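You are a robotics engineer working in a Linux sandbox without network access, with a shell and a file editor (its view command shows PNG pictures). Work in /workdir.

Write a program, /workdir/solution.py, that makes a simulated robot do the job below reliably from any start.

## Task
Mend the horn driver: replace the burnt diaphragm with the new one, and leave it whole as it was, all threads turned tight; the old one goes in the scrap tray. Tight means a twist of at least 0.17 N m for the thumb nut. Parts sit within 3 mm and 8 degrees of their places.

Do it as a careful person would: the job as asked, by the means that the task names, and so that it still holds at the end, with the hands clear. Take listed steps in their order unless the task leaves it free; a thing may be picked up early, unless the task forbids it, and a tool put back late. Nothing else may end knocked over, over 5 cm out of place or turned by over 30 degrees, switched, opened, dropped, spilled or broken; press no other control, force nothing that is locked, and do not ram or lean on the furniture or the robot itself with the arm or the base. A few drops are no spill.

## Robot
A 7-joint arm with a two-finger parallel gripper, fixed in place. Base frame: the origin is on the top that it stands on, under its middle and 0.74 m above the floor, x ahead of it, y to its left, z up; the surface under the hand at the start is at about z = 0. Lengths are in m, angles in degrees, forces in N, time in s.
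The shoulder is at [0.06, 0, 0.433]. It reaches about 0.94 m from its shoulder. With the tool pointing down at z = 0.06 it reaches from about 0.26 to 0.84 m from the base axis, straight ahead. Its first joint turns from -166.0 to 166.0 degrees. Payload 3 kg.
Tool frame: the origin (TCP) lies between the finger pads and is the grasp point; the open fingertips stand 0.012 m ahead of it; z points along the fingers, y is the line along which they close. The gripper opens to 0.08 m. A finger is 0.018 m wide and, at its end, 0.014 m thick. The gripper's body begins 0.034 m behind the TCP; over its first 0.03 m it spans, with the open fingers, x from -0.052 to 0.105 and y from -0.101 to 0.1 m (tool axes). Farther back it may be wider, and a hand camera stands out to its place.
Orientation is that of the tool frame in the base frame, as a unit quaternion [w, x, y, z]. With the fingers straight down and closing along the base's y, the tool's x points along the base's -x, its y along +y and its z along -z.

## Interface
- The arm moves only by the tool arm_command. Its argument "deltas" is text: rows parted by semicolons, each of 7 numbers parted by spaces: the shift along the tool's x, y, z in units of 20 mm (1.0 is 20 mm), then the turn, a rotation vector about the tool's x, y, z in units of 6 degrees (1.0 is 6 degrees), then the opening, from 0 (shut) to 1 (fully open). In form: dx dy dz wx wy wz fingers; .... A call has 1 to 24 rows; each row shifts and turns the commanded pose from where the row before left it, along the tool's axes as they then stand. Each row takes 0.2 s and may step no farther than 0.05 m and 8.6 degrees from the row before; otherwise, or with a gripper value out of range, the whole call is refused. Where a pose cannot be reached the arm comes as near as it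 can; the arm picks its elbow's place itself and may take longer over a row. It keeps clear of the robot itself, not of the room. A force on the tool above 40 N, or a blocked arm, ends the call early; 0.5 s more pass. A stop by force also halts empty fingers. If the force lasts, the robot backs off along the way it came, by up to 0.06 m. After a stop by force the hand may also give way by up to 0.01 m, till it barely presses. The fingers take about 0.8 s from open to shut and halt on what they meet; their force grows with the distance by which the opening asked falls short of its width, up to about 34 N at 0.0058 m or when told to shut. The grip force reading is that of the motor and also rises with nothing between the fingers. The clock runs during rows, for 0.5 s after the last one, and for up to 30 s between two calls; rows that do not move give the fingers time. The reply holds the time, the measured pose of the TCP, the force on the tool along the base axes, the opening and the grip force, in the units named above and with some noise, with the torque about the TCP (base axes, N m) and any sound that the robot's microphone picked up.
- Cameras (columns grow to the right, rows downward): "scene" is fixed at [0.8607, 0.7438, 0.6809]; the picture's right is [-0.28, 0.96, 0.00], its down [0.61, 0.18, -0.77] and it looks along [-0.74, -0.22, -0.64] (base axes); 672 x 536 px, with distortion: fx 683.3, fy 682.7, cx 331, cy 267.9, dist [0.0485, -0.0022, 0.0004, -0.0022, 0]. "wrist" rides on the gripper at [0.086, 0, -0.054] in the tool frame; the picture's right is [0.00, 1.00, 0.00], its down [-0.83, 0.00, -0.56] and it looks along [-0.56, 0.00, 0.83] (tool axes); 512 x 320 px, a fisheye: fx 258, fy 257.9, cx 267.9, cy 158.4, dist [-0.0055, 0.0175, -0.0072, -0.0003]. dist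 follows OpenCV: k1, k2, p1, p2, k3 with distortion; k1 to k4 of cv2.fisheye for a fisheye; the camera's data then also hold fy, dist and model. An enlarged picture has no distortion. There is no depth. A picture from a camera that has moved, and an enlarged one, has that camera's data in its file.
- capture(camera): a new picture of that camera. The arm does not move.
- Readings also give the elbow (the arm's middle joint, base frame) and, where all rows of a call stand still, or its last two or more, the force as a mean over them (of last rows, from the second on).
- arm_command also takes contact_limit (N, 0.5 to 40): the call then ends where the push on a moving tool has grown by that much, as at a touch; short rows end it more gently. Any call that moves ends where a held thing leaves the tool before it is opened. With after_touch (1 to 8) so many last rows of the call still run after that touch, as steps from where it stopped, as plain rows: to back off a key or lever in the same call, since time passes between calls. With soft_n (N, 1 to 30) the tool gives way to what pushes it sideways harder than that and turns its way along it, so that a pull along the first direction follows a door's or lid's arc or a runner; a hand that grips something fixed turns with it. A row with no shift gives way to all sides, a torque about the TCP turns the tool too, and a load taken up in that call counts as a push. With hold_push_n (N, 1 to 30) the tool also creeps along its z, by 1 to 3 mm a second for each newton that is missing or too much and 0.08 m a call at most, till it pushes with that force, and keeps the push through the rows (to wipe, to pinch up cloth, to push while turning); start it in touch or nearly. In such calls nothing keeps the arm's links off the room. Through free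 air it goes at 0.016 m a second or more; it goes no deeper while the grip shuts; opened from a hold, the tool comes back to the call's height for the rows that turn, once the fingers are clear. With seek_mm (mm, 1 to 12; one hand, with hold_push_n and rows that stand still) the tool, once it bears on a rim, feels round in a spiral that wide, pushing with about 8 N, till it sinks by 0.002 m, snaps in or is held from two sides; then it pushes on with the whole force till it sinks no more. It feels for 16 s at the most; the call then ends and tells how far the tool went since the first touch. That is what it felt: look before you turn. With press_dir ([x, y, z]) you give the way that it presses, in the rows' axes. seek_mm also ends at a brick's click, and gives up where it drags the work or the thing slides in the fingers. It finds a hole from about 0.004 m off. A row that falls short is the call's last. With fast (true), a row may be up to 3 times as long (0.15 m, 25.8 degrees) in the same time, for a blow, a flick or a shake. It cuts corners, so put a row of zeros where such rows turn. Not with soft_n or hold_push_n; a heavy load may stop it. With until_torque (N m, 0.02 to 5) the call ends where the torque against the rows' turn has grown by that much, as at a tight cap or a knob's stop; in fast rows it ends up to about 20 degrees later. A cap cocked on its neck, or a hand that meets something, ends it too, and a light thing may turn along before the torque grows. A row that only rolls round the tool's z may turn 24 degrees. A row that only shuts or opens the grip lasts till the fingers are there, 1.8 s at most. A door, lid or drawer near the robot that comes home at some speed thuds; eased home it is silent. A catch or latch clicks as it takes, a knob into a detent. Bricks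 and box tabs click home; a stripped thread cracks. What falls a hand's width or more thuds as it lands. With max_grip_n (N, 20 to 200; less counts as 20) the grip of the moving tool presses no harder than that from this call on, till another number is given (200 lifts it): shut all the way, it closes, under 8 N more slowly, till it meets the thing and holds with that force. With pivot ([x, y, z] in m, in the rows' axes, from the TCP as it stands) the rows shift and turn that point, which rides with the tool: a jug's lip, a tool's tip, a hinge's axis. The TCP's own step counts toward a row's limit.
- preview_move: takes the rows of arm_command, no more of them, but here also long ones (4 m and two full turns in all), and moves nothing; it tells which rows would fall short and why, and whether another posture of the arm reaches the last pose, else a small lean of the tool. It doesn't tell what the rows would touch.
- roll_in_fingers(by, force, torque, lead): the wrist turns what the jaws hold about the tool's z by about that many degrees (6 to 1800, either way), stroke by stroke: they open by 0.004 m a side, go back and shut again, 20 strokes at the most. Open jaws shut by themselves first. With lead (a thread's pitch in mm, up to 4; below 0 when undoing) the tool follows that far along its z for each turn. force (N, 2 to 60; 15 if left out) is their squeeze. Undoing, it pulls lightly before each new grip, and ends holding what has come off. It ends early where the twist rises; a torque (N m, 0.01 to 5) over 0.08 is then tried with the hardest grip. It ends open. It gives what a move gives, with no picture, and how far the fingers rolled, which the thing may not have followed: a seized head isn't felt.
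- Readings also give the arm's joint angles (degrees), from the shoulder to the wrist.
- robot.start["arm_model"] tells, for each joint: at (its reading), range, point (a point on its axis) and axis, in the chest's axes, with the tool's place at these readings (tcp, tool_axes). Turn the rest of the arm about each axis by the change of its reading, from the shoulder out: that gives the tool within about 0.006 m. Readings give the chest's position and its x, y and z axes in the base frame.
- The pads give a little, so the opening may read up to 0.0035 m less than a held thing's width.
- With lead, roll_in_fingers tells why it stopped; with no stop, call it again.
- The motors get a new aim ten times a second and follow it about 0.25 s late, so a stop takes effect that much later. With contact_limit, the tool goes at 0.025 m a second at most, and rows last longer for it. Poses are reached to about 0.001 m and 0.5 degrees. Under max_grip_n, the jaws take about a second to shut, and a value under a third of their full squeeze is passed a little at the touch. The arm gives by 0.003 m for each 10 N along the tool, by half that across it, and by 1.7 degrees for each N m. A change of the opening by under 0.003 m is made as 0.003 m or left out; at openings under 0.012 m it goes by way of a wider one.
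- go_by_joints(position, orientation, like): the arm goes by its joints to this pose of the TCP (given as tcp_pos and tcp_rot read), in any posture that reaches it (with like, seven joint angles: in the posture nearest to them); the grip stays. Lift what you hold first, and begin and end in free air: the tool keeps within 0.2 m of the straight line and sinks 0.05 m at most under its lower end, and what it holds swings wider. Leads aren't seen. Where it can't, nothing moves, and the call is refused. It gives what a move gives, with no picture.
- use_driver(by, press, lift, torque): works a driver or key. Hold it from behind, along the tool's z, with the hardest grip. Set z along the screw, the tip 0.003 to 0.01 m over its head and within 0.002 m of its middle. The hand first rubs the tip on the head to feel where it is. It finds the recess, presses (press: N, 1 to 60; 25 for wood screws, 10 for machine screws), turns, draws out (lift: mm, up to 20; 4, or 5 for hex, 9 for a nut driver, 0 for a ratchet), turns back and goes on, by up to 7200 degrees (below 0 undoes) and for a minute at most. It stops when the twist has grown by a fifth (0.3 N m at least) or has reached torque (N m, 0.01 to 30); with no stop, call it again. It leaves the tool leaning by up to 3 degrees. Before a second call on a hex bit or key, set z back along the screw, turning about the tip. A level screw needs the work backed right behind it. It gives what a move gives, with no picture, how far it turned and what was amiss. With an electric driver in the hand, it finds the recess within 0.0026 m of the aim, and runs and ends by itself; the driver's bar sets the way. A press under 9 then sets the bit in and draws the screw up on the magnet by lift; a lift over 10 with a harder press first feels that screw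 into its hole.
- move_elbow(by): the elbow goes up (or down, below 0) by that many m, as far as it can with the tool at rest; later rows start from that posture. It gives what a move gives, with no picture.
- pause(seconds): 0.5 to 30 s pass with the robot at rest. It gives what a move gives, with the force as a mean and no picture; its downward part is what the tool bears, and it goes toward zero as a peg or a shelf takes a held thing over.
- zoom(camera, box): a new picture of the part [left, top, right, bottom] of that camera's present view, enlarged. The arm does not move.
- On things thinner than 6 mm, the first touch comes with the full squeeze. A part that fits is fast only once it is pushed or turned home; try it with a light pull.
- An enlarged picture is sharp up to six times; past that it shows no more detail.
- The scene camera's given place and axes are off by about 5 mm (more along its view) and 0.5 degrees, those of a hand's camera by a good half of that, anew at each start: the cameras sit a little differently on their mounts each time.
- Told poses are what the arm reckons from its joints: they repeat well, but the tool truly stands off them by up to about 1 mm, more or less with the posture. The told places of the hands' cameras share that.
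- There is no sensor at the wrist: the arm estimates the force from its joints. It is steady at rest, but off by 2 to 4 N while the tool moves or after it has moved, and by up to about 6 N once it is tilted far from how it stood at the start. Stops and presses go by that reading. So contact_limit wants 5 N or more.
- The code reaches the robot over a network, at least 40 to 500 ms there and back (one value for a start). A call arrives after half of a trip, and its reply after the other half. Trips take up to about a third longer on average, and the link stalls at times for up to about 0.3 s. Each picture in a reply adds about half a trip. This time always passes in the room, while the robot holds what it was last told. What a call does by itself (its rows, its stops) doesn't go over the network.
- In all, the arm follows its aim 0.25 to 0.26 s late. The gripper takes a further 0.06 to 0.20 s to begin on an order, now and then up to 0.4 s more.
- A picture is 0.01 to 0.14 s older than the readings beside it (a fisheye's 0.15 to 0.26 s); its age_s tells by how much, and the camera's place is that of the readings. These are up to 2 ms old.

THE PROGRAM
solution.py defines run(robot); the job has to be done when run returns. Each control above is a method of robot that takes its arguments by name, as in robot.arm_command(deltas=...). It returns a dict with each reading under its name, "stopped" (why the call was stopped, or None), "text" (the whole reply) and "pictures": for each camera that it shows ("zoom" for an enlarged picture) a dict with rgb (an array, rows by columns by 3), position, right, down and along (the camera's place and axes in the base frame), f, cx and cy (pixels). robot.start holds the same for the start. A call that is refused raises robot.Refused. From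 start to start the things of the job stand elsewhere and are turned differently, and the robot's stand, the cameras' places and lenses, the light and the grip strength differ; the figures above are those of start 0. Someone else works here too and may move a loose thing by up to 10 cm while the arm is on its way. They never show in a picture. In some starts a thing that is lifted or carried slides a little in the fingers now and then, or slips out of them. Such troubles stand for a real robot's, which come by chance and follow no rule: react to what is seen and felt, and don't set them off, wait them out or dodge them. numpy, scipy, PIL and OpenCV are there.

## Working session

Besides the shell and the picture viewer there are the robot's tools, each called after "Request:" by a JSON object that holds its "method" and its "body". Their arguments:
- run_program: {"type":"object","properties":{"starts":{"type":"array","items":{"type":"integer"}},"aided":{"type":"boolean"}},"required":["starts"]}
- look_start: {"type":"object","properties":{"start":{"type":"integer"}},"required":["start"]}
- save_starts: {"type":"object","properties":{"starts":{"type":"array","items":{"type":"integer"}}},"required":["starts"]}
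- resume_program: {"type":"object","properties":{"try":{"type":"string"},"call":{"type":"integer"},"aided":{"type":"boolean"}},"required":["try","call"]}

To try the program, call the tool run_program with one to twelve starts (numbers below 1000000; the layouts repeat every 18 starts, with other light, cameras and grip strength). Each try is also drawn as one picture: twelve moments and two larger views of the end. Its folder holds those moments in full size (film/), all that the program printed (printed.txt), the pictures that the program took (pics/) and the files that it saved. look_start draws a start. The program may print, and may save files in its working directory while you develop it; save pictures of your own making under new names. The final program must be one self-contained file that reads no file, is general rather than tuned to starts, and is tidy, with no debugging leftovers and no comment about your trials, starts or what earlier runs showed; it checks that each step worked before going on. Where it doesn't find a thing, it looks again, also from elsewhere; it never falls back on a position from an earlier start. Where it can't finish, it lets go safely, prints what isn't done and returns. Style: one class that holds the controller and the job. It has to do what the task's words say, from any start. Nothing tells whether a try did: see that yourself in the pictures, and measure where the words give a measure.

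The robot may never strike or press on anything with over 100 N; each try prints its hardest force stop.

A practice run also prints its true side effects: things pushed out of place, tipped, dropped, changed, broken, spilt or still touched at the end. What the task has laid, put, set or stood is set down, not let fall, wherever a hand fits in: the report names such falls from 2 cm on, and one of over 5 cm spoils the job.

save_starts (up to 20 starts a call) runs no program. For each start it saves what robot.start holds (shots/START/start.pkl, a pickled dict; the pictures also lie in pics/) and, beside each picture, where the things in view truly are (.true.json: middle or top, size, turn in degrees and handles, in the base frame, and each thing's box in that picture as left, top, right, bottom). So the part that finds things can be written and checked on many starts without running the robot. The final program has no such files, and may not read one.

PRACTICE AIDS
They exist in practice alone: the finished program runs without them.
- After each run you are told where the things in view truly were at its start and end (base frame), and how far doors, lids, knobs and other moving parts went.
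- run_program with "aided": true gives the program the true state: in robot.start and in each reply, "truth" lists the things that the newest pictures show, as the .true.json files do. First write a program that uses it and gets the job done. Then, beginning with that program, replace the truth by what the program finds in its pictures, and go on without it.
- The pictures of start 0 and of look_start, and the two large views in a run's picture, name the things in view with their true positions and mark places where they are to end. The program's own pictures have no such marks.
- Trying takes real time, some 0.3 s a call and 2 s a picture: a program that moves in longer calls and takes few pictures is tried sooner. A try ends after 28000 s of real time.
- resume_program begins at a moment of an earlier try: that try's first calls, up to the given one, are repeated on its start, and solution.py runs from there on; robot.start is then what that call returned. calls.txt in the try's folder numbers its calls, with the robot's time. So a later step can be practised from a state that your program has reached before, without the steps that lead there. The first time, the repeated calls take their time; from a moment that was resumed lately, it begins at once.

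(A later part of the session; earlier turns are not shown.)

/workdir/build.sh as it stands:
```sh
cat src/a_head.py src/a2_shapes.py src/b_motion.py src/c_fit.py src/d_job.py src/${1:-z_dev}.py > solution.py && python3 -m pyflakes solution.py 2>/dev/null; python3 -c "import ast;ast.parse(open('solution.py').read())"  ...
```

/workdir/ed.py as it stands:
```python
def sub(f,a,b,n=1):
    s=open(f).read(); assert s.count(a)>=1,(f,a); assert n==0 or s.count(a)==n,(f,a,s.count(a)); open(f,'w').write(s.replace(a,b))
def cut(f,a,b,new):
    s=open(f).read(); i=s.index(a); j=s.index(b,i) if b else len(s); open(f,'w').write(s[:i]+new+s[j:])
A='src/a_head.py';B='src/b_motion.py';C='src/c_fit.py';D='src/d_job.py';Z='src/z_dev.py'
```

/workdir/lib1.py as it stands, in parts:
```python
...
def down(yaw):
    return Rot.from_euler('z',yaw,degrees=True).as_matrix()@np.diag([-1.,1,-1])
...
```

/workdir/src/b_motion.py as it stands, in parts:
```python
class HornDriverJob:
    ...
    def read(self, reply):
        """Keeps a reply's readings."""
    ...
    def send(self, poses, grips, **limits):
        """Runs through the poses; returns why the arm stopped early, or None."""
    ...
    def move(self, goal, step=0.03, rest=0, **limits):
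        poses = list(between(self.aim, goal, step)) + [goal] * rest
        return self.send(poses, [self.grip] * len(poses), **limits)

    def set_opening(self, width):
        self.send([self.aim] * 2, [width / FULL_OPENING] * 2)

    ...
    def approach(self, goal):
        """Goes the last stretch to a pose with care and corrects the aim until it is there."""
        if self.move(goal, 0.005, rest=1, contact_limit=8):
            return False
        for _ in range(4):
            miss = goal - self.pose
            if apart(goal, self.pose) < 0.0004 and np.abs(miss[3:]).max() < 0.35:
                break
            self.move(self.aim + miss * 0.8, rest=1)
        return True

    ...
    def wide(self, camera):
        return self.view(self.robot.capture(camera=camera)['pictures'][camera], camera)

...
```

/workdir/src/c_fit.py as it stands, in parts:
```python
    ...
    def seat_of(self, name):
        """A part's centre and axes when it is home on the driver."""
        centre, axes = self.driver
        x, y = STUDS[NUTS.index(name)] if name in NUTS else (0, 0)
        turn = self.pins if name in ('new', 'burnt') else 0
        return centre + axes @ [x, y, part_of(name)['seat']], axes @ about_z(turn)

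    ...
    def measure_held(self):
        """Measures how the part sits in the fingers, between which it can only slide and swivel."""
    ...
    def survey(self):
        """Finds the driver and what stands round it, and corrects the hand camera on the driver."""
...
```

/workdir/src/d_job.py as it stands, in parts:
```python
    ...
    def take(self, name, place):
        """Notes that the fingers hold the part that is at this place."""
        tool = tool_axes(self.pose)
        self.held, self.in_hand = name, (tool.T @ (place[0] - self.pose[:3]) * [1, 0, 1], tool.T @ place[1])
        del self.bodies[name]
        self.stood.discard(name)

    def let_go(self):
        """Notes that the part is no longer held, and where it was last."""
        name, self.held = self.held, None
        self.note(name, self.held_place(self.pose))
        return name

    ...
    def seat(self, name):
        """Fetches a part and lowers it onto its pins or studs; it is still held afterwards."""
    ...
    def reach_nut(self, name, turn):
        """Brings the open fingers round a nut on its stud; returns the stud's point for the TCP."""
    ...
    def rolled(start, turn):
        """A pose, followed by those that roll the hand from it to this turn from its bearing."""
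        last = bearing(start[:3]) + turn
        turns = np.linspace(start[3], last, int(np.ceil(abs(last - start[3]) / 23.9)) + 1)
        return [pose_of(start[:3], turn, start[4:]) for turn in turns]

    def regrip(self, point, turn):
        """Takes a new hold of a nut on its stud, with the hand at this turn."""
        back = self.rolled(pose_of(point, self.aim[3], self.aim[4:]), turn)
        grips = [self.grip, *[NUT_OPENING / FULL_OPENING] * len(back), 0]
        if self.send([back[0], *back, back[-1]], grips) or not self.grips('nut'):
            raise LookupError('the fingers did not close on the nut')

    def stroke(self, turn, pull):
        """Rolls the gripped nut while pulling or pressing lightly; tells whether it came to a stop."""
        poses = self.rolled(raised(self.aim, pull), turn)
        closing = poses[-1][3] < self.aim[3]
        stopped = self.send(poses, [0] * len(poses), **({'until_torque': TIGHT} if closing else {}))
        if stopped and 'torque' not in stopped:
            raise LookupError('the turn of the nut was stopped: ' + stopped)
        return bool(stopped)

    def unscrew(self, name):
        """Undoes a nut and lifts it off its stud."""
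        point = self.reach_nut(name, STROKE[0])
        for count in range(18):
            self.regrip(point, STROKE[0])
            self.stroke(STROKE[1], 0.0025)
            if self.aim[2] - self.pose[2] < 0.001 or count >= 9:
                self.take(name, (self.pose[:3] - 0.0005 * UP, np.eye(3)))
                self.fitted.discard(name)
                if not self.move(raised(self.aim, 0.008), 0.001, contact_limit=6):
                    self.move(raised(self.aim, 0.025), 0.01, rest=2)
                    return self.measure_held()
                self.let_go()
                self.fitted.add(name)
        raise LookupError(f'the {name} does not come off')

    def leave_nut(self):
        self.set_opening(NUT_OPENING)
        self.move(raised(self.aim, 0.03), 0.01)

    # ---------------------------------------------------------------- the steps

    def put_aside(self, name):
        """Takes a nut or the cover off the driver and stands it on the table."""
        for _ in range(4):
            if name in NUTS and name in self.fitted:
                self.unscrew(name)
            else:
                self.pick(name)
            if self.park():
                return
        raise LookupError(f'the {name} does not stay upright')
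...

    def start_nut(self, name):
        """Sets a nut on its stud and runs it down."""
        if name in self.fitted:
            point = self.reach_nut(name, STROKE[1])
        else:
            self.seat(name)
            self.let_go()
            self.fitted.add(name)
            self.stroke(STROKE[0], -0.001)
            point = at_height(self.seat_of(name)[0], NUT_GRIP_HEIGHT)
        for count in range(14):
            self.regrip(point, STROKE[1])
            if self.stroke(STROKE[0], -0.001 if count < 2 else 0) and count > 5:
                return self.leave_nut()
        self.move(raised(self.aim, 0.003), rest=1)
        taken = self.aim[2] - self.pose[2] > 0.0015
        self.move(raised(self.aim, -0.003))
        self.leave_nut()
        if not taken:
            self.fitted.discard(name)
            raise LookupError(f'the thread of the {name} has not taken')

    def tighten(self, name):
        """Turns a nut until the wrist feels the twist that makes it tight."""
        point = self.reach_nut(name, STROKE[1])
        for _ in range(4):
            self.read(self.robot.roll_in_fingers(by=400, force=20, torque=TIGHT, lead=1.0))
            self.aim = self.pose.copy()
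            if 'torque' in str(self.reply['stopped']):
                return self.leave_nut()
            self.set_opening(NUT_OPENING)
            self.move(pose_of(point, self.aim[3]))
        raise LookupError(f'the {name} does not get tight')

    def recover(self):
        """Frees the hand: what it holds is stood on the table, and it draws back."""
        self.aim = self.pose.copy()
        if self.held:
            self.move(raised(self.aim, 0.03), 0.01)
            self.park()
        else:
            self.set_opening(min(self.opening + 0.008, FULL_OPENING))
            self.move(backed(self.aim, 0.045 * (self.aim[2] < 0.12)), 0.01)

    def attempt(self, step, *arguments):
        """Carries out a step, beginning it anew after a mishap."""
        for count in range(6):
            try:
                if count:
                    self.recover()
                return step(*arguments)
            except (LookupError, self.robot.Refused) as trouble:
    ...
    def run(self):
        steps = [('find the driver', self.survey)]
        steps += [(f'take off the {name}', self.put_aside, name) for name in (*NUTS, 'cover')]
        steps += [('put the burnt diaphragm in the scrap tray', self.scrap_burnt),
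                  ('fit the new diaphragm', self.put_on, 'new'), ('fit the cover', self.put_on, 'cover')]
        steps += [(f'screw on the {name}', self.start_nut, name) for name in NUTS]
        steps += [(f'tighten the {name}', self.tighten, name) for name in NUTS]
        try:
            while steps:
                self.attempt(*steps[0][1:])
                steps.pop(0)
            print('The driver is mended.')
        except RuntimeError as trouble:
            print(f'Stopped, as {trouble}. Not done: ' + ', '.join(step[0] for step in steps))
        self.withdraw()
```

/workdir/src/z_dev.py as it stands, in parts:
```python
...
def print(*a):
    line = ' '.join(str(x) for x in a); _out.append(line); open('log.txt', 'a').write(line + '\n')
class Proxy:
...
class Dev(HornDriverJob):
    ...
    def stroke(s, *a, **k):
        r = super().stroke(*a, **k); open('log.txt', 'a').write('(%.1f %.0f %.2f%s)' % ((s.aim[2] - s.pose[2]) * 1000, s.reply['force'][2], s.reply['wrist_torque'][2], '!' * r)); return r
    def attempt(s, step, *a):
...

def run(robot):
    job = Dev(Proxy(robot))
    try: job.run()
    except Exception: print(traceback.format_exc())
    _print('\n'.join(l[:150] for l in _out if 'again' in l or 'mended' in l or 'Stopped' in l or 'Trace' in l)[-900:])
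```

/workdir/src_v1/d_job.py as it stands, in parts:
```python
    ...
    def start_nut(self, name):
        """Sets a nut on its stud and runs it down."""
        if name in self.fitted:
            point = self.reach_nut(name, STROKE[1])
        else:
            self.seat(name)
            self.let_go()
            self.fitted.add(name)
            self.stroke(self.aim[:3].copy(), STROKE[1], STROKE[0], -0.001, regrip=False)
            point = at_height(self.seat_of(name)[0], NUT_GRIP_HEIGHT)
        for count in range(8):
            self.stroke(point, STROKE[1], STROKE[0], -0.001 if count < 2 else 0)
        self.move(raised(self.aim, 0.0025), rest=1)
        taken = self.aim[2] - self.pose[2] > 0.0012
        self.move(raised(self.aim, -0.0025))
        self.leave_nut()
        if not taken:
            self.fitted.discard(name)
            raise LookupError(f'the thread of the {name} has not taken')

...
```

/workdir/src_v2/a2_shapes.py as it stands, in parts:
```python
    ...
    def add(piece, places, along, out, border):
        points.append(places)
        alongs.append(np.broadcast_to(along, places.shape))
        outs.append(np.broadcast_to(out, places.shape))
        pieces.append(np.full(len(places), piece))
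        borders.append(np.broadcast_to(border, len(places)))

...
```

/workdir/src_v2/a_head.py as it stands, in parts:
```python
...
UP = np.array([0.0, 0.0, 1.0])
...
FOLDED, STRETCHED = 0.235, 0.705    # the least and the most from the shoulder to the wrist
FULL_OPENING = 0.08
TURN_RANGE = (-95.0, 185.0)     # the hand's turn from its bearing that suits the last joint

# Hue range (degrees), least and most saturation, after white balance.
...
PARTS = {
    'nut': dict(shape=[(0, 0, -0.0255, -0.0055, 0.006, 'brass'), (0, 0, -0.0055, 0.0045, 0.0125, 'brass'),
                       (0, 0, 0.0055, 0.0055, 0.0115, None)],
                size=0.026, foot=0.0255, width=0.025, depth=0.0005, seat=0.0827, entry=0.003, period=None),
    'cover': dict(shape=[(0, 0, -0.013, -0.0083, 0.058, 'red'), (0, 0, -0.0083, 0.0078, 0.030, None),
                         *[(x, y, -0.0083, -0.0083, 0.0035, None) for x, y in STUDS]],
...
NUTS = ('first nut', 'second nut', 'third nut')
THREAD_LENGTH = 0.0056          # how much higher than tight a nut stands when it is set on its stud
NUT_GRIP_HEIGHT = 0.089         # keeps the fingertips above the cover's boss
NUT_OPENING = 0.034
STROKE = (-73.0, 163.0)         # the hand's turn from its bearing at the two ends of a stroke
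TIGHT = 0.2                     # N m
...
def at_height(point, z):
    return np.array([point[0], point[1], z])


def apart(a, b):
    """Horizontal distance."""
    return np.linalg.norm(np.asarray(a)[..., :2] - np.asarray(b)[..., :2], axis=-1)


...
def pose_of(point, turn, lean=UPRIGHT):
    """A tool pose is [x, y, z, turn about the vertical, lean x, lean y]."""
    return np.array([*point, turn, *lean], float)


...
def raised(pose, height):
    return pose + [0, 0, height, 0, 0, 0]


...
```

```bash
cd /workdir && grep -v elbow runs/022_start4/log.txt | cut -c1-200 | tail -75
```

```text
[216 511s] driver [ 220.3 -400.1    0. ] yaw -30.2 tilt 0.0 sup 0.84 pins 0.0 true [ 220. -400.   33.] yaw 90.0 tilt 0
[217 511s] grasp burnt [ 220.3 -400.1   69.7] turn-az -57 lean [ 0. -0.] gap 5.4
[225 526s] take burnt precheck 1.00 open 0.0508 grip 39.0 F [1.1, 0.5, -1.1]
[228 531s] held burnt [ 0.3  0.2 12.3] lean [-0.2 -0.2] yaw 112.3 sup 0.81 open 0.0508
[238 566s] lower burnt [ 208.4 -104.5   31.1] turn-az 179 lean [20.8 12. ] above -1.0 miss [-0.3  0.  -0. ]
[241 570s] shows burnt [208.2 -95.3  12.5] yaw -102.4 tilt 0.0 sup 0.86 true [209. -96.  11.] yaw -5.0 tilt 0
[244 574s] tray True (array([194., -95.,   4.]), 86)
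[244 574s] == step put_on new
[251 587s] loose new [ 320.6 -637.     8.8] yaw -81.5 tilt 0.3 sup 0.98 true [ 321. -637.    7.] yaw -81.0 tilt 0
[253 587s] grasp new [ 320.6 -637.    16.8] turn-az 16 lean [ 0.3 -0.1] gap 25.2
[263 608s] take new precheck 0.93 open 0.0508 grip 38.6 F [-0.1, -0.4, -0.8]
[266 613s] held new [-0.1  0.   8.2] lean [-0.2 -0.2] yaw -30.2 sup 0.98 open 0.0508
[270 619s] driver [ 219.9 -400.1    0. ] yaw -30.1 tilt 0.0 sup 0.84 pins 120 true [ 220. -400.   33.] yaw 90.0 tilt 0
[271 619s] held new [ 0.2 -0.2  7.9] lean [-0.2 -0.2] yaw -30.3 sup 0.99 open 0.0508
[277 633s] lower new [ 220.3 -400.1   65.6] turn-az 8 lean [ 0. -0.] above 0.3 miss [ 0.3 -0.1 -0.1]
[282 639s] driver [ 220.2 -399.9    0. ] yaw -30.1 tilt 0.0 sup 0.95 pins 120 true [ 220. -400.   33.] yaw 90.0 tilt 0
[282 639s] == step put_on cover
[285 642s] driver [ 220.2 -400.     0. ] yaw -30.1 tilt 0.0 sup 0.94 pins 120 true [ 220. -400.   33.] yaw 90.0 tilt 0
[289 648s] shows cover [ 485.5 -400.    13. ] yaw -33.2 tilt 0.0 sup 0.96 true [ 485. -400.   11.] yaw 87.0 tilt 0
[290 648s] grasp cover [ 485.5 -400.    19.5] turn-az 40 lean [ 0. -0.] gap 31.5
[300 668s] take cover precheck 0.88 open 0.0598 grip 39.5 F [1.1, 1.0, 0.1]
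[303 673s] held cover [ 0.3 -0.1  5.5] lean [-0.  -2.7] yaw -30.4 sup 0.58 open 0.0598
[306 678s] held cover [0.1 0.1 5.1] lean [ 0.  -0.7] yaw -30.2 sup 0.77 open 0.0598
[314 694s] lower cover [ 220.2 -400.    70.4] turn-az 68 lean [ 0. -0.] above 0.2 miss [-0.3 -0.8 -0.5]
[319 700s] driver [ 219.9 -400.9    0. ] yaw -29.9 tilt 0.0 sup 0.77 pins 120 true [ 220. -400.   33.] yaw 90.0 tilt 0
[319 700s] == step start_nut first nut
[322 704s] shows first nut [ 366.9 -333.5   25.5] yaw -27.5 tilt 0.0 sup 0.90 true [ 367. -333.   16.] yaw -94.0 tilt 0
[323 704s] grasp first nut [ 366.9 -333.5   26. ] turn-az 35 lean [ 0. -0.] gap 17.6
[333 723s] take first nut precheck 0.84 open 0.0247 grip 39.3 F [1.0, 1.4, -0.9]
[336 728s] held first nut [ 1.3 -0.2 -1. ] lean [-0.1  0.3] yaw -14.8 sup 0.91 open 0.0247
[340 734s] driver [ 219.7 -400.9    0. ] yaw -30.7 tilt 0.0 sup 0.76 pins 120 true [ 220. -400.   33.] yaw 90.0 tilt 0
[341 734s] held first nut [ 1.4  0.  -0.6] lean [-0.1  0.3] yaw -14.8 sup 0.85 open 0.0246
[348 748s] lower first nut [ 242.9 -359.7   87.7] turn-az 163 lean [ 0. -0.] above 2.4 miss [ 0.  -1.1  0. ]
[352 753s] driver [ 219.8 -401.     0. ] yaw -30.6 tilt 0.0 sup 0.78 pins 120 true [ 220. -400.   33.] yaw 90.0 tilt 0
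[353 753s] held first nut [-0.2  0.2 -1.6] lean [ 0.1 -2.2] yaw -14.9 sup 0.85 open 0.0245
[361 767s] lower first nut [ 243.6 -362.5   86.7] turn-az 163 lean [ 0. -0.] above 1.5 miss [ 0.3  0.6 -0.2]
(-0.4 3 0.12)(-1.1 4 0.06)(-1.1 5 0.09)(-0.1 0 0.02)(0.2 -2 0.03)(0.0 1 0.06)   ! 374 arm_command stopped in row 4: the torque grew by the amount asked; the commanded p F [2.2, 0.2, -0.9]
(0.0 -1 0.10!)(0.9 -1 0.19)(0.2 1 0.09)(0.5 -1 0.07)   ! 382 arm_command stopped in row 4: the torque grew by the amount asked; the commanded p F [1.9, 3.0, -0.6]
(0.0 -1 0.21!)[384 849s] == step start_nut second nut
[387 852s] shows second nut [ 373.3 -443.3   25.5] yaw 26.0 tilt 0.0 sup 0.91 true [ 373. -443.   16.] yaw -42.0 tilt 0
[388 852s] grasp second nut [ 373.3 -443.3   26. ] turn-az 86 lean [ 0. -0.] gap 23.2
[398 871s] take second nut precheck 0.88 open 0.0248 grip 38.6 F [1.9, 0.4, -1.0]
[401 876s] held second nut [ 0.3  0.  -0.8] lean [0.3 0.8] yaw -5.3 sup 0.86 open 0.0248
[405 881s] driver [ 219.6 -400.9    0. ] yaw -30.2 tilt 0.0 sup 0.72 pins 120 true [ 220. -400.   33.] yaw 90.0 tilt 0
[406 881s] held second nut [ 0.6  0.1 -1.1] lean [0.5 0.6] yaw -5.3 sup 0.91 open 0.0248
[410 890s] lower second nut [ 174.  -399.9   87.2] turn-az 163 lean [ 0. -0.] above 1.1 miss [-0.3 -0.2  0. ]
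   ! 411 arm_command stopped in row 5: the torque grew by the amount asked; the commanded p F [0.7, 2.5, -0.3]
(0.0 -0 0.14!)(-0.6 1 0.06)(0.0 0 0.17)(0.6 -1 0.23)(0.7 -0 0.02)(0.6 -0 0.09)   ! 423 arm_command stopped in row 6: the torque grew by the amount asked; the commanded p F [0.9, 1.1, -1.7]
(0.0 -2 0.03!)(0.9 -1 0.14)(0.5 -1 0.26)(0.6 -1 0.16)   ! 431 arm_command stopped in row 8: the torque grew by the amount asked; the commanded p F [1.3, 0.0, -0.4]
(0.0 -0 -0.23!)[433 971s] == step start_nut third nut
[436 974s] shows third nut [ 309.6 -265.3   25.5] yaw -2.0 tilt 0.0 sup 0.91 true [ 309. -265.   16.] yaw -66.0 tilt 0
[437 974s] grasp third nut [ 309.6 -265.3   26. ] turn-az 50 lean [ 0. -0.] gap 15.5
[444 989s] take third nut precheck 0.90 open 0.024 grip 39.0 F [1.0, 1.4, 0.4]
[447 993s] held third nut [ 0.6 -0.  -0.2] lean [-0.1  0.9] yaw -5.1 sup 0.83 open 0.024
[451 999s] driver [ 219.3 -400.8    0. ] yaw -30.5 tilt 0.0 sup 0.68 pins 120 true [ 220. -400.   33.] yaw 90.0 tilt 0
[452 999s] held third nut [ 1.   0.  -0.7] lean [-0.1  0.6] yaw -5.1 sup 0.96 open 0.024
[460 1014s] lower third nut [ 241.9 -439.5   87.6] turn-az 163 lean [ 0. -0.] above 1.5 miss [ 0.5 -0.3  0.4]
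(-0.3 -3 0.11)(-0.7 -2 0.12)(-0.7 1 0.01)(0.4 -2 0.09)   ! 469 arm_command stopped in row 4: the torque grew by the amount asked; the commanded p F [0.5, 1.7, -0.2]
(0.0 -0 0.16!)   ! 471 arm_command stopped in row 8: the torque grew by the amount asked; the commanded p F [1.0, 1.6, -0.4]
(0.0 -0 0.06!)(0.5 -1 0.12)(0.2 0 0.09)   ! 477 arm_command stopped in row 4: the torque grew by the amount asked; the commanded p F [-0.1, 0.2, -0.5]
(0.0 -0 0.15!)[479 1081s] == step tighten first nut
[483 1086s] driver [ 219.  -401.2    0. ] yaw -31.5 tilt 0.0 sup 0.67 pins 120 true [ 219. -400.   33.] yaw 89.0 tilt 0
   ! 491 roll_in_fingers the twist at the wrist rose to the torque asked for F [1.4, 0.7, -0.7]
   rolled 2.0
[493 1114s] == step tighten second nut
[497 1118s] driver [ 218.9 -401.3    0. ] yaw -31.5 tilt 0.0 sup 0.69 pins 120 true [ 219. -400.   33.] yaw 89.0 tilt 0
   ! 501 roll_in_fingers the twist at the wrist rose to the torque asked for F [1.8, 1.4, -0.6]
   rolled 17.0
[503 1142s] == step tighten third nut
[507 1146s] driver [ 218.8 -401.3    0. ] yaw -31.4 tilt 0.0 sup 0.70 pins 120 true [ 219. -400.   33.] yaw 89.0 tilt 0
   rolled 400.0
   ! 515 roll_in_fingers the twist at the wrist rose to the torque asked for F [0.2, 1.0, -1.0]
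   rolled 170.0
The driver is mended.
[517 1207s] == step recover
```

```bash
cd /workdir && ls runs/022_start4 | grep -v state_ ; cat runs/022_start4/printed.txt; tail -30 runs/022_start4/calls.txt | cut -c1-200; for f in runs/022_start4/*.json runs/022_start4/*.md; do echo $f; done
```

```text
calls.txt
film
film.png
fits.pkl
joints.txt
log.txt
pics
printed.txt
solution.py
the arm was stopped on its way: stopped in row 13: the held thing left the tool; the commanded pose is now the measured one; trying again
the cover slipped out of the fingers; trying again
The driver is mended.
491 1111.6 s roll_in_fingers
492 1113.0 s arm_command
493 1114.6 s arm_command
494 1116.0 s arm_command
495 1116.5 s preview_move
496 1118.5 s arm_command
497 1118.9 s zoom
498 1121.2 s arm_command
499 1122.9 s arm_command
500 1125.5 s arm_command
501 1139.0 s roll_in_fingers
502 1140.6 s arm_command
503 1142.2 s arm_command
504 1143.5 s arm_command
505 1143.9 s preview_move
506 1146.3 s arm_command
507 1146.8 s zoom
508 1149.1 s arm_command
509 1150.9 s arm_command
510 1152.2 s arm_command
511 1154.8 s arm_command
512 1175.2 s roll_in_fingers
513 1176.8 s arm_command
514 1177.9 s arm_command
515 1204.0 s roll_in_fingers
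516 1205.5 s arm_command
517 1207.0 s arm_command
518 1208.6 s arm_command
519 1210.5 s arm_command
520 1211.8 s arm_command
runs/022_start4/*.json
runs/022_start4/*.md
```

```bash
cd /workdir && python3 - <<'EOF'
from ed import *
cut(D,"    def stroke(self, turn, pull):","    def leave_nut(self):",'''    def stroke(self, turn, pull):
        """Rolls the gripped nut to this turn from the hand's bearing, pulling or pressing lightly."""
        poses = self.rolled(raised(self.aim, pull), turn)
        stopped = self.send(poses, [0] * len(poses))
        if stopped:
            raise LookupError('the turn of the nut was stopped: ' + stopped)

    def comes_off(self, name):
        """Lifts the gripped nut off its stud if it has followed a light pull; tells whether it did."""
        if self.aim[2] - self.pose[2] > 0.0012:
            return False
        self.take(name, (self.pose[:3] - 0.0005 * UP, np.eye(3)))
        self.fitted.discard(name)
        if self.move(raised(self.aim, 0.008), 0.001, contact_limit=6):
            self.fitted.add(self.let_go())
            return False
        self.move(raised(self.aim, 0.025), 0.01, rest=2)
        self.measure_held()
        return True

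    def unscrew(self, name):
        """Undoes a nut and lifts it off its stud."""
        point = self.reach_nut(name, STROKE[0])
        for _ in range(18):
            self.regrip(point, STROKE[0])
            self.stroke(STROKE[1], PULL)
            if self.comes_off(name):
                return
        raise LookupError(f'the {name} does not come off')

    def start_nut(self, name):
        """Sets a nut on its stud and runs it most of the way down; returns the stud's point for the TCP."""
        self.seat(name)
        self.fitted.add(self.let_go())
        point = at_height(self.seat_of(name)[0], NUT_GRIP_HEIGHT)
        for count in range(7):
            self.stroke(STROKE[0], -0.001 if count < 3 else 0)
            self.regrip(point, STROKE[1])
        return point

''')
cut(D,"    def start_nut(self, name):\n        \"\"\"Sets a nut on its stud and runs it down.","    def recover(self):",'''    def tighten(self, name):
        """Turns a nut, which it first sets on its stud if need be, until the wrist feels it tight."""
        point = self.reach_nut(name, STROKE[1]) if name in self.fitted else self.start_nut(name)
        for _ in range(7):
            self.read(self.robot.roll_in_fingers(by=400, force=20, torque=TIGHT, lead=THREAD_PITCH))
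            self.aim, self.grip = self.pose.copy(), NUT_OPENING / FULL_OPENING
            if 'torque' in str(self.reply['stopped']):
                return self.leave_nut()
            self.regrip(point, STROKE[1])
            self.move(raised(self.aim, PULL), rest=2)
            if self.comes_off(name):
                raise LookupError(f'the thread of the {name} has not taken')
            self.move(pose_of(point, self.aim[3]))
        raise LookupError(f'the {name} does not get tight')

    def check_nut(self, name):
        """Tries a nut's twist once more, and feels whether it is down on the cover and not jammed above."""
        self.tighten(name)
        self.set_opening(0)
        top = at_height(self.seat_of(name)[0], PARTS['nut']['seat'] + 0.0055 + FINGERTIP)
        self.move(pose_of(top + 0.006 * UP, self.aim[3]), 0.005, contact_limit=8)
        self.move(raised(self.aim, -0.009), 0.001, contact_limit=6)
        above = self.pose[2] - top[2]
        self.move(raised(self.aim, 0.02), 0.01)
        if above > 0.002:
            self.unscrew(name)
            raise LookupError(f'the {name} was jammed above its seat')

''')
sub(D,"""        steps += [(f'screw on the {name}', self.start_nut, name) for name in NUTS]
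        steps += [(f'tighten the {name}', self.tighten, name) for name in NUTS]
""","""        steps += [(f'screw on the {name}', self.tighten, name) for name in NUTS]
        steps += [(f'check the {name}', self.check_nut, name) for name in NUTS]
""")
sub(A,"NUT_GRIP_HEIGHT = 0.089 ","THREAD_PITCH = 1.0              # mm\nPULL = 0.0025                   # how far the arm is drawn up to pull lightly at a nut\nNUT_GRIP_HEIGHT = 0.089 ")
sub(A,"FULL_OPENING = 0.08\n","FULL_OPENING = 0.08\nFINGERTIP = 0.012               # how far the fingers reach beyond the TCP\n")
sub(Z,"s.reply['wrist_torque'][2], '!' * r)); return r","s.reply['wrist_torque'][2], '')); return r")
EOF
grep -h "^(" runs/022_start*/log.txt runs/021_start*/log.txt | grep -v '!' | cut -c1-190 | head -24
```

```text
(2.4 -4 0.02)(2.3 -7 0.10)(2.8 -6 0.07)(1.9 -1 0.09)(1.6 -4 -0.02)(1.8 -1 -0.03)(2.3 -7 0.12)(1.6 -2 0.06)(1.6 -2 -0.11)(0.9 -1 -0.03)[54 140s] take first nut precheck 0.90 open 0.024 grip 3
(0.9 -4 0.08)[82 193s] take second nut precheck 0.88 open 0.0238 grip 34.2 F [0.9, 1.0, -4.0]
(1.1 -6 0.13)(1.0 -4 0.00)(1.5 -7 0.09)(1.4 -8 0.09)(1.4 -8 0.10)(1.0 -4 -0.05)(1.1 -4 -0.02)(1.4 -8 -0.06)(0.3 -0 0.11)[101 262s] take second nut precheck 0.88 open 0.024 grip 34.1 F [0.2, 
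(1.0 -3 0.07)[129 312s] take third nut precheck 0.92 open 0.0238 grip 33.7 F [0.3, 2.7, -3.3]
(1.0 -2 0.07)[132 321s] take third nut precheck 0.92 open 0.0238 grip 34.2 F [-5.5, -4.2, -1.6]
(1.5 -1 -0.02)(2.0 -5 0.16)(1.2 -0 0.11)(1.6 -5 0.17)(1.4 -6 0.00)(1.4 -6 0.07)(1.9 -2 0.01)(-0.0 -1 0.04)[149 383s] take third nut precheck 0.92 open 0.024 grip 33.6 F [0.8, 1.5, -0.6]
(2.4 -4 0.21)(2.2 -5 0.07)(2.2 -6 -0.14)(2.2 -5 -0.06)(2.4 -6 -0.12)(2.6 -7 -0.07)(2.3 -6 0.03)(2.2 -6 0.07)(2.3 -7 -0.01)(0.7 -0 -0.02)[56 131s] take first nut precheck 0.80 open 0.0251 gri
(1.4 -4 0.11)(1.9 -7 -0.07)(1.3 -7 -0.03)(1.4 -6 0.00)(1.0 -2 0.14)[91 202s] take second nut precheck 0.79 open 0.024 grip 40.1 F [-1.6, -3.0, -2.4]
(1.6 -6 0.15)(1.5 -5 0.12)(1.8 -7 0.05)(1.9 -7 -0.15)(0.9 -1 0.07)[102 238s] take second nut precheck 0.79 open 0.024 grip 39.4 F [-1.7, 0.3, -1.1]
(2.5 -5 -0.05)(2.7 -4 -0.15)(2.4 -7 0.01)(2.1 -6 0.02)(2.2 -7 0.04)(2.4 -7 -0.16)(2.1 -7 0.09)(2.5 -6 -0.04)(2.5 -6 -0.11)(0.7 1 0.06)[144 342s] take third nut precheck 0.75 open 0.0251 grip
(1.7 -8 0.06)(2.1 -6 -0.10)(2.0 -10 -0.05)(2.2 -5 0.03)(2.4 -8 -0.34)(2.3 -6 0.02)(2.4 -5 0.07)(2.2 -5 0.08)(2.2 -7 -0.02)(0.9 0 -0.01)[56 132s] take first nut precheck 0.87 open 0.0239 grip
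(1.8 -6 0.06)(1.6 -4 0.15)(1.2 -4 -0.06)(1.8 -6 -0.35)(1.6 -7 -0.13)(1.9 -6 0.15)(1.8 -6 0.01)(1.9 -7 -0.04)(1.5 -6 0.10)(0.2 0 0.12)[101 241s] take second nut precheck 0.87 open 0.0239 grip
(2.2 -3 -0.14)(1.8 -6 0.06)(2.0 -7 0.12)(1.9 -3 0.08)(2.1 -6 -0.08)(2.1 -8 -0.03)(1.7 -4 0.11)(1.8 -3 -0.12)(1.7 -3 -0.04)(-0.3 -2 0.08)[146 350s] take third nut precheck 0.88 open 0.0239 gr
(2.1 -8 0.20)(2.0 -5 0.17)(2.3 -8 0.17)(2.0 -4 0.28)(1.9 -7 0.00)(2.3 -8 0.17)(2.0 -8 0.04)(2.0 -8 0.14)(1.9 -7 0.20)(0.5 -2 0.36)[52 141s] take first nut precheck 0.90 open 0.024 grip 39.1 
(1.9 -5 0.08)(1.4 -8 0.27)(1.6 -8 0.13)(1.2 -9 0.20)(1.3 -7 0.18)(1.2 -8 0.28)(1.2 -10 0.14)(1.1 -9 0.28)(1.0 -6 0.23)(0.2 -2 0.12)[96 261s] take second nut precheck 0.89 open 0.024 grip 38.
(2.2 -7 0.26)(2.2 -6 0.18)(2.3 -8 0.12)(1.9 -7 0.15)(2.3 -7 0.16)(2.3 -7 0.00)(2.4 -7 0.27)(2.0 -7 0.12)(1.9 -7 0.10)(0.6 -3 0.19)[142 386s] take third nut precheck 0.90 open 0.024 grip 38.8
(2.7 -9 0.05)(2.0 -7 0.04)(2.3 -8 -0.04)(2.2 -6 0.07)(2.6 -7 0.04)(2.7 -7 -0.03)(2.4 -8 0.05)(1.8 -3 -0.09)(0.8 -3 -0.10)[39 106s] take first nut precheck 0.84 open 0.0243 grip 41.9 F [-0.1,
(1.4 -1 -0.09)(1.5 -6 0.04)(2.2 -6 0.14)(1.2 -2 0.04)(1.6 -6 0.08)(1.6 -8 -0.05)(1.8 -7 0.02)(1.9 -5 -0.04)(0.4 -2 -0.02)[67 190s] take second nut precheck 0.84 open 0.024 grip 41.7 F [0.0, 
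(2.1 -5 0.06)(1.7 -8 -0.12)(1.3 -5 0.15)(2.3 -6 0.07)(1.9 -8 0.02)(2.0 -8 -0.08)(2.0 -6 -0.01)(2.5 -6 -0.03)(0.1 -1 0.01)[96 274s] take third nut precheck 0.85 open 0.024 grip 42.6 F [2.9, 1
(-0.1 0 0.09)(-0.6 2 -0.08)(0.1 3 0.01)(0.3 2 0.02)(0.5 -1 0.02)(0.4 1 0.01)(0.6 -0 -0.05)(0.2 0 0.09)(0.5 0 0.10)[327 596s] == step start_nut second nut
(-0.3 1 0.09)(-0.7 -0 -0.01)(-0.4 3 0.08)(0.3 -1 0.00)(0.4 -1 0.05)(0.4 0 -0.03)(0.6 1 0.00)(0.7 -0 0.01)(0.1 0 0.10)[390 710s] == step start_nut third nut
(-0.5 1 0.02)(-0.6 0 0.03)(-0.9 1 -0.01)(0.3 -1 -0.06)(0.4 0 0.06)(0.2 1 0.16)(-0.2 1 0.02)(0.3 2 -0.02)(0.4 1 -0.03)[431 801s] == step tighten first nut
(2.2 -6 -0.12)(1.5 -4 -0.03)(1.8 -6 0.02)(1.8 -5 -0.09)(1.9 -5 -0.07)(1.8 -4 -0.09)(1.8 -3 -0.11)(1.8 -5 -0.04)(-0.0 -0 0.08)[40 112s] take first nut precheck 0.77 open 0.024 grip 40.1 F [0.
(1.3 -0 -0.02)(1.3 -3 0.20)(1.3 -4 0.05)(1.6 -6 0.03)(1.2 -1 -0.09)(1.6 -4 0.07)(1.4 -5 -0.01)(1.5 -6 0.07)(-0.8 0 -0.10)[73 202s] take second nut precheck 0.78 open 0.024 grip 40.1 F [-1.0,
```

```bash
cd /workdir && python3 - <<'EOF'
from ed import *
sub(D,'''        """Lifts the gripped nut off its stud if it has followed a light pull; tells whether it did."""
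        if self.aim[2] - self.pose[2] > 0.0012:
            return False
''','''        """Pulls lightly at the gripped nut; tells whether that lifts it off its stud."""
''')
sub(D,'''        for _ in range(18):
            self.regrip(point, STROKE[0])
            self.stroke(STROKE[1], PULL)
            if self.comes_off(name):
''','''        for count in range(18):
            self.regrip(point, STROKE[0])
            self.stroke(STROKE[1], 0.0025)
            gave_way = self.aim[2] - self.pose[2] < 0.001
            if (gave_way or count >= 9) and self.comes_off(name):
''')
sub(D,"for count in range(7):\n            self.stroke","for count in range(8):\n            self.stroke")
sub(D,"""            self.move(raised(self.aim, PULL), rest=2)
            if self.comes_off(name):""","""            if self.comes_off(name):""")
sub(D,"for _ in range(7):\n            self.read(self.robot.roll_in_fingers(by=400,","for _ in range(4):\n            self.read(self.robot.roll_in_fingers(by=700,")
sub(A,"PULL = 0.0025                   # how far the arm is drawn up to pull lightly at a nut\n","")
s=open(Z).read()
i=s.index("def run(robot):")
open('src/z_exp.py','w').write(s[:i]+'''
def run(robot):
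    job = Dev(Proxy(robot))
    def yaw(name):
        job.wide('wrist'); c = job.seat_of(name)[0]
        t = min([t for t in job.robot.truth if t['name'] == 'thumb nut'], key=lambda t: apart(np.array(t['centre']), c)); m = [t for t in job.robot.truth if t['name'] == 'driver magnet']
        return t['yaw'], t['centre'], m and m[0]['yaw']
    try:
        job.survey()
        for name, torques in zip(NUTS, ((0.12, 0.17, 0.2, 0.25, 0.3), (0.2, 0.2, 0.25), (0.25, 0.25, 0.3))):
            point = job.reach_nut(name, STROKE[0])
            print(name, 'start', yaw(name))
            job.regrip(point, STROKE[0])
            for k in range(8):
                job.move(job.aim + [0, 0, 0, 1.5, 0, 0], rest=3); print('  undo', round(job.pose[3], 1), job.reply['wrist_torque'][2], yaw(name)[0])
            job.stroke(STROKE[1], 0.001)
            print('undone', yaw(name))
            job.regrip(point, STROKE[1])
            for tq in torques:
                job.read(job.robot.roll_in_fingers(by=400, force=20, torque=tq, lead=1.0)); job.aim, job.grip = job.pose.copy(), NUT_OPENING / FULL_OPENING
                print('roll', tq, job.reply['stopped'], yaw(name), job.reply['text'][-200:].replace('\\n', ' | ') if tq == 0.3 else '')
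                job.regrip(point, STROKE[1])
            for k in range(10):
                job.move(job.aim + [0, 0, 0, -2, 0, 0], rest=3); print('  on', round(job.pose[3], 1), job.reply['wrist_torque'][2], yaw(name)[0])
            job.leave_nut(); print('end', yaw(name))
    except Exception: print(traceback.format_exc())
''')
EOF
sh build.sh z_exp
```

```text
1463 solution.py
```

Request:
{"method": "run_program", "body": {"starts": [0], "aided": true}}

```text
start 0: the program ran to its end; ended at 464 s after 211 calls; force stops 0; side effects: none; picture: runs/023_start0/film.png
truly, at the start (base frame, m): new diaphragm middle [0.026, 0.519, 0.017], turned -152.0 degrees; driver cover middle [0.155, 0.552, 0.063], turned 45.0 degrees; thumb nut middle [0.123, 0.584, 0.073], turned 45.0 degrees; thumb nut middle [0.144, 0.507, 0.073], turned 45.0 degrees; thumb nut middle [0.2, 0.563, 0.073], turned 45.0 degrees; scrap top [0.354, 0.778, 0.004], turned 41.0 degrees; cork rest middle [0.032, 0.47, 0.009], turned 44.0 degrees; driver magnet middle [0.156, 0.552, 0.033], turned 45.0 degrees; driver leaflet middle [0.013, 0.764, 0.133], turned 50.0 degrees
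truly, at the end (base frame, m): new diaphragm middle [0.026, 0.519, 0.017], turned -152.0 degrees; driver cover middle [0.156, 0.552, 0.063], turned 45.0 degrees; thumb nut middle [0.123, 0.584, 0.072], turned 23.0 degrees; thumb nut middle [0.144, 0.507, 0.072], turned 23.0 degrees; thumb nut middle [0.2, 0.563, 0.072], turned 26.0 degrees; scrap top [0.354, 0.778, 0.004], turned 41.0 degrees; driver magnet middle [0.156, 0.551, 0.033], turned 45.0 degrees; cork rest middle [0.032, 0.47, 0.009], turned 44.0 degrees; driver leaflet middle [0.013, 0.764, 0.133], turned 50.0 degrees; scrap tray middle [0.354, 0.778, 0.014], turned 41.0 degrees
```

```bash
cd /workdir; grep -v elbow runs/023_start0/log.txt | cut -c1-330
```

```text
[22 34s] driver [155.1 551.4   0. ] yaw 45.1 tilt 0.0 sup 0.82 pins 0.0 true [156. 552.  33.] yaw 45.0 tilt 0
   mount [-0.68 -0.25 -0.5 ] [ 0.01  0.29 -0.03]
[22 34s] tray True (array([341., 770.,   4.]), 41)
[27 59s] driver [155.6 551.7   0. ] yaw 45.1 tilt 0.0 sup 0.89 pins 0.0 true [156. 552.  33.] yaw 45.0 tilt 0
first nut start (45.0, [0.123, 0.584, 0.073], 45.0)
  undo 12.5 -0.03 47.0
  undo 14.0 0.16 48.0
  undo 15.5 0.03 50.0
  undo 17.0 -0.02 51.0
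  undo 18.5 0.06 53.0
  undo 19.8 -0.03 54.0
  undo 21.7 0.01 56.0
  undo 23.0 -0.04 57.0
(0.9 2 0.04)undone (-79.0, [0.123, 0.584, 0.073], 45.0)
   ! 52 roll_in_fingers the twist at the wrist rose to the torque asked for F [0.2, 0.3, 1.7]
   rolled 217.0
roll 0.12 the twist at the wrist rose to the torque asked for (39.0, [0.123, 0.584, 0.073], 45.0) 
   ! 55 roll_in_fingers the twist at the wrist rose to the torque asked for F [2.5, 1.0, 0.1]
   rolled 1.0
roll 0.17 the twist at the wrist rose to the torque asked for (32.0, [0.123, 0.584, 0.073], 45.0) 
   ! 58 roll_in_fingers the twist at the wrist rose to the torque asked for F [0.1, 1.3, 1.5]
   rolled 1.0
roll 0.2 the twist at the wrist rose to the torque asked for (31.0, [0.123, 0.584, 0.073], 45.0) 
   ! 61 roll_in_fingers the twist at the wrist rose to the torque asked for F [-0.1, 1.8, 1.5]
   rolled 1.0
roll 0.25 the twist at the wrist rose to the torque asked for (30.0, [0.123, 0.584, 0.073], 45.0) 
   ! 64 roll_in_fingers the twist at the wrist rose to the torque asked for F [-0.1, 3.8, 0.3]
   rolled 22.0
roll 0.3 the twist at the wrist rose to the torque asked for (29.0, [0.123, 0.584, 0.073], 45.0) 979] | chest position: [-0.0001, 0.0, 0.4329] | chest axes: [[1.0, 0.0, 0.0], [0.0, 1.0, 0.0], [0.0, 0.0, 1.0]] | fingers rolled: 22.0 | strokes: 2 | stopped: the twist at the wrist rose to the torque asked for
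  on 245.3 0.08 29.0
  on 243.2 0.14 28.0
  on 241.2 0.12 28.0
  on 239.4 0.01 28.0
  on 237.5 0.3 27.0
  on 235.5 0.21 26.0
  on 233.7 0.15 25.0
  on 231.6 0.04 24.0
  on 229.3 0.08 24.0
  on 227.4 0.2 23.0
end (23.0, [0.123, 0.584, 0.072], 45.0)
[94 212s] driver [155.4 551.9   0. ] yaw 45.0 tilt 0.0 sup 0.87 pins 0.0 true [156. 552.  33.] yaw 45.0 tilt 0
second nut start (45.0, [0.144, 0.507, 0.073], 45.0)
  undo 9.3 0.16 46.0
  undo 10.8 0.05 48.0
  undo 12.1 0.02 49.0
  undo 13.6 0.06 50.0
  undo 15.4 -0.04 52.0
  undo 16.7 0.06 53.0
  undo 18.1 0.06 55.0
  undo 19.9 0.09 57.0
(0.4 1 0.07)undone (-80.0, [0.144, 0.507, 0.073], 45.0)
   ! 119 roll_in_fingers the twist at the wrist rose to the torque asked for F [1.1, 3.5, 1.0]
   rolled 245.0
roll 0.2 the twist at the wrist rose to the torque asked for (30.0, [0.144, 0.507, 0.073], 45.0) 
   ! 122 roll_in_fingers the twist at the wrist rose to the torque asked for F [1.9, 1.4, 1.1]
   rolled 1.0
roll 0.2 the twist at the wrist rose to the torque asked for (30.0, [0.144, 0.507, 0.073], 45.0) 
   ! 125 roll_in_fingers the twist at the wrist rose to the torque asked for F [0.5, 1.4, 1.6]
   rolled 2.0
roll 0.25 the twist at the wrist rose to the torque asked for (30.0, [0.144, 0.507, 0.073], 45.0) 
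  on 242.3 0.27 29.0
  on 240.3 0.22 29.0
  on 238.4 0.33 28.0
  on 236.1 0.24 27.0
  on 234.3 0.32 25.0
  on 232.1 0.3 25.0
  on 230.2 0.32 24.0
  on 228.2 0.29 24.0
  on 226.2 0.1 24.0
  on 224.2 0.23 24.0
end (24.0, [0.144, 0.507, 0.072], 45.0)
[155 332s] driver [155.  551.4   0. ] yaw 45.2 tilt 0.0 sup 0.87 pins 0.0 true [156. 551.  33.] yaw 45.0 tilt 0
third nut start (45.0, [0.2, 0.563, 0.073], 45.0)
  undo 4.8 0.05 47.0
  undo 6.1 0.06 48.0
  undo 7.6 0.05 49.0
  undo 9.4 -0.02 51.0
  undo 10.9 0.0 53.0
  undo 12.4 -0.01 54.0
  undo 13.7 -0.01 55.0
  undo 15.4 0.05 57.0
(0.2 2 0.16)undone (-79.0, [0.2, 0.563, 0.073], 45.0)
   ! 180 roll_in_fingers the twist at the wrist rose to the torque asked for F [2.3, 1.8, 0.6]
   rolled 238.0
roll 0.25 the twist at the wrist rose to the torque asked for (32.0, [0.2, 0.563, 0.073], 45.0) 
   ! 183 roll_in_fingers the twist at the wrist rose to the torque asked for F [1.6, 3.2, 0.1]
   rolled 17.0
roll 0.25 the twist at the wrist rose to the torque asked for (31.0, [0.2, 0.563, 0.073], 45.0) 
   ! 186 roll_in_fingers the twist at the wrist rose to the torque asked for F [2.6, 2.5, 0.3]
   rolled 310.0
roll 0.3 the twist at the wrist rose to the torque asked for (30.0, [0.2, 0.563, 0.073], 45.0) 31] | chest position: [-0.0001, 0.0, 0.4329] | chest axes: [[1.0, 0.0, 0.0], [0.0, 1.0, 0.0], [0.0, 0.0, 1.0]] | fingers rolled: 310.0 | strokes: 4 | stopped: the twist at the wrist rose to the torque asked for
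  on 237.4 0.23 29.0
  on 235.4 0.11 28.0
  on 233.2 0.07 27.0
  on 231.2 0.24 27.0
  on 229.0 -0.01 26.0
  on 227.1 0.16 26.0
  on 225.1 0.01 26.0
  on 223.1 0.17 26.0
  on 221.0 0.04 26.0
  on 219.3 0.14 26.0
end (26.0, [0.2, 0.563, 0.072], 45.0)
```

```bash
cd /workdir && python3 - <<'EOF'
s=open('src/z_dev.py').read()
i=s.index("def run(robot):")
open('src/z_exp.py','w').write(s[:i]+'''
def run(robot):
    job = Dev(Proxy(robot)); data = []
    def yaw(name):
        job.wide('wrist'); c = job.seat_of(name)[0]
        t = min([t for t in job.robot.truth if t['name'] == 'thumb nut'], key=lambda t: apart(np.array(t['centre']), c))
        return t['yaw']
    try:
        job.survey()
        for name in NUTS[:2]:
            point = job.reach_nut(name, STROKE[1] - 25)
            job.regrip(point, STROKE[1] - 25); job.stroke(STROKE[1], 0)
            for rep in range(2):
              for closed in (0, 1):
                job.regrip(point, STROKE[1])
                if not closed: job.set_opening(NUT_OPENING)
                for k in range(40):
                    job.move(job.aim + [0, 0, 0, -1.5, 0, 0], rest=1)
                    data.append((NUTS.index(name), rep, closed, k, job.aim[3], job.pose[3], job.reply['wrist_torque'][2], yaw(name) if closed and k % 2 else np.nan))
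                    np.save('data.npy', np.array(data))
                if closed and not rep: job.stroke(STROKE[1] - 15, 0)
            job.leave_nut(); print('end', yaw(name))
    except Exception: print(traceback.format_exc())
''')
EOF
sh build.sh z_exp
```

```text
1460 solution.py
```

Request:
{"method": "run_program", "body": {"starts": [0,7], "aided": true}}

```text
start 0: the program ran to its end; ended at 581 s after 466 calls; force stops 0; side effects: none; picture: runs/024_start0/film.png
truly, at the start (base frame, m): new diaphragm middle [0.026, 0.519, 0.017], turned -152.0 degrees; driver cover middle [0.155, 0.552, 0.063], turned 45.0 degrees; thumb nut middle [0.123, 0.584, 0.073], turned 45.0 degrees; thumb nut middle [0.144, 0.507, 0.073], turned 45.0 degrees; thumb nut middle [0.2, 0.563, 0.073], turned 45.0 degrees; scrap top [0.354, 0.778, 0.004], turned 41.0 degrees; cork rest middle [0.032, 0.47, 0.009], turned 44.0 degrees; driver magnet middle [0.156, 0.552, 0.033], turned 45.0 degrees; driver leaflet middle [0.013, 0.764, 0.133], turned 50.0 degrees
truly, at the end (base frame, m): new diaphragm middle [0.026, 0.519, 0.017], turned -152.0 degrees; driver cover middle [0.155, 0.552, 0.063], turned 45.0 degrees; thumb nut middle [0.123, 0.584, 0.073], turned 24.0 degrees; thumb nut middle [0.143, 0.507, 0.073], turned 24.0 degrees; thumb nut middle [0.2, 0.563, 0.073], turned 45.0 degrees; scrap top [0.354, 0.778, 0.004], turned 41.0 degrees; driver magnet middle [0.156, 0.551, 0.033], turned 45.0 degrees; cork rest middle [0.032, 0.47, 0.009], turned 44.0 degrees; driver leaflet middle [0.013, 0.764, 0.133], turned 50.0 degrees; scrap tray middle [0.354, 0.778, 0.014], turned 41.0 degrees

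start 7: the program ran to its end; ended at 455 s after 463 calls; force stops 0; side effects: none; picture: runs/024_start7/film.png
truly, at the start (base frame, m): new diaphragm middle [0.239, 0.752, 0.007], turned -69.0 degrees; driver cover middle [0.28, 0.5, 0.063], turned -90.0 degrees; thumb nut middle [0.326, 0.5, 0.073], turned -90.0 degrees; thumb nut middle [0.257, 0.54, 0.073], turned -90.0 degrees; thumb nut middle [0.257, 0.46, 0.073], turned -90.0 degrees; scrap top [0.3, 0.2, 0.004], turned -94.0 degrees; driver magnet middle [0.28, 0.5, 0.033], turned -90.0 degrees; cork rest middle [0.208, 0.669, 0.009], turned -49.0 degrees
truly, at the end (base frame, m): new diaphragm middle [0.239, 0.752, 0.007], turned -69.0 degrees; driver cover middle [0.28, 0.5, 0.063], turned -91.0 degrees; thumb nut middle [0.326, 0.5, 0.073], turned -90.0 degrees; thumb nut middle [0.257, 0.54, 0.073], turned -110.0 degrees; thumb nut middle [0.257, 0.46, 0.073], turned -107.0 degrees; scrap top [0.3, 0.2, 0.004], turned -94.0 degrees; driver magnet middle [0.28, 0.5, 0.033], turned -90.0 degrees; cork rest middle [0.208, 0.669, 0.009], turned -49.0 degrees; scrap tray middle [0.3, 0.2, 0.014], turned -94.0 degrees; driver leaflet middle [0.555, 0.511, 0.133], turned -106.0 degrees
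```

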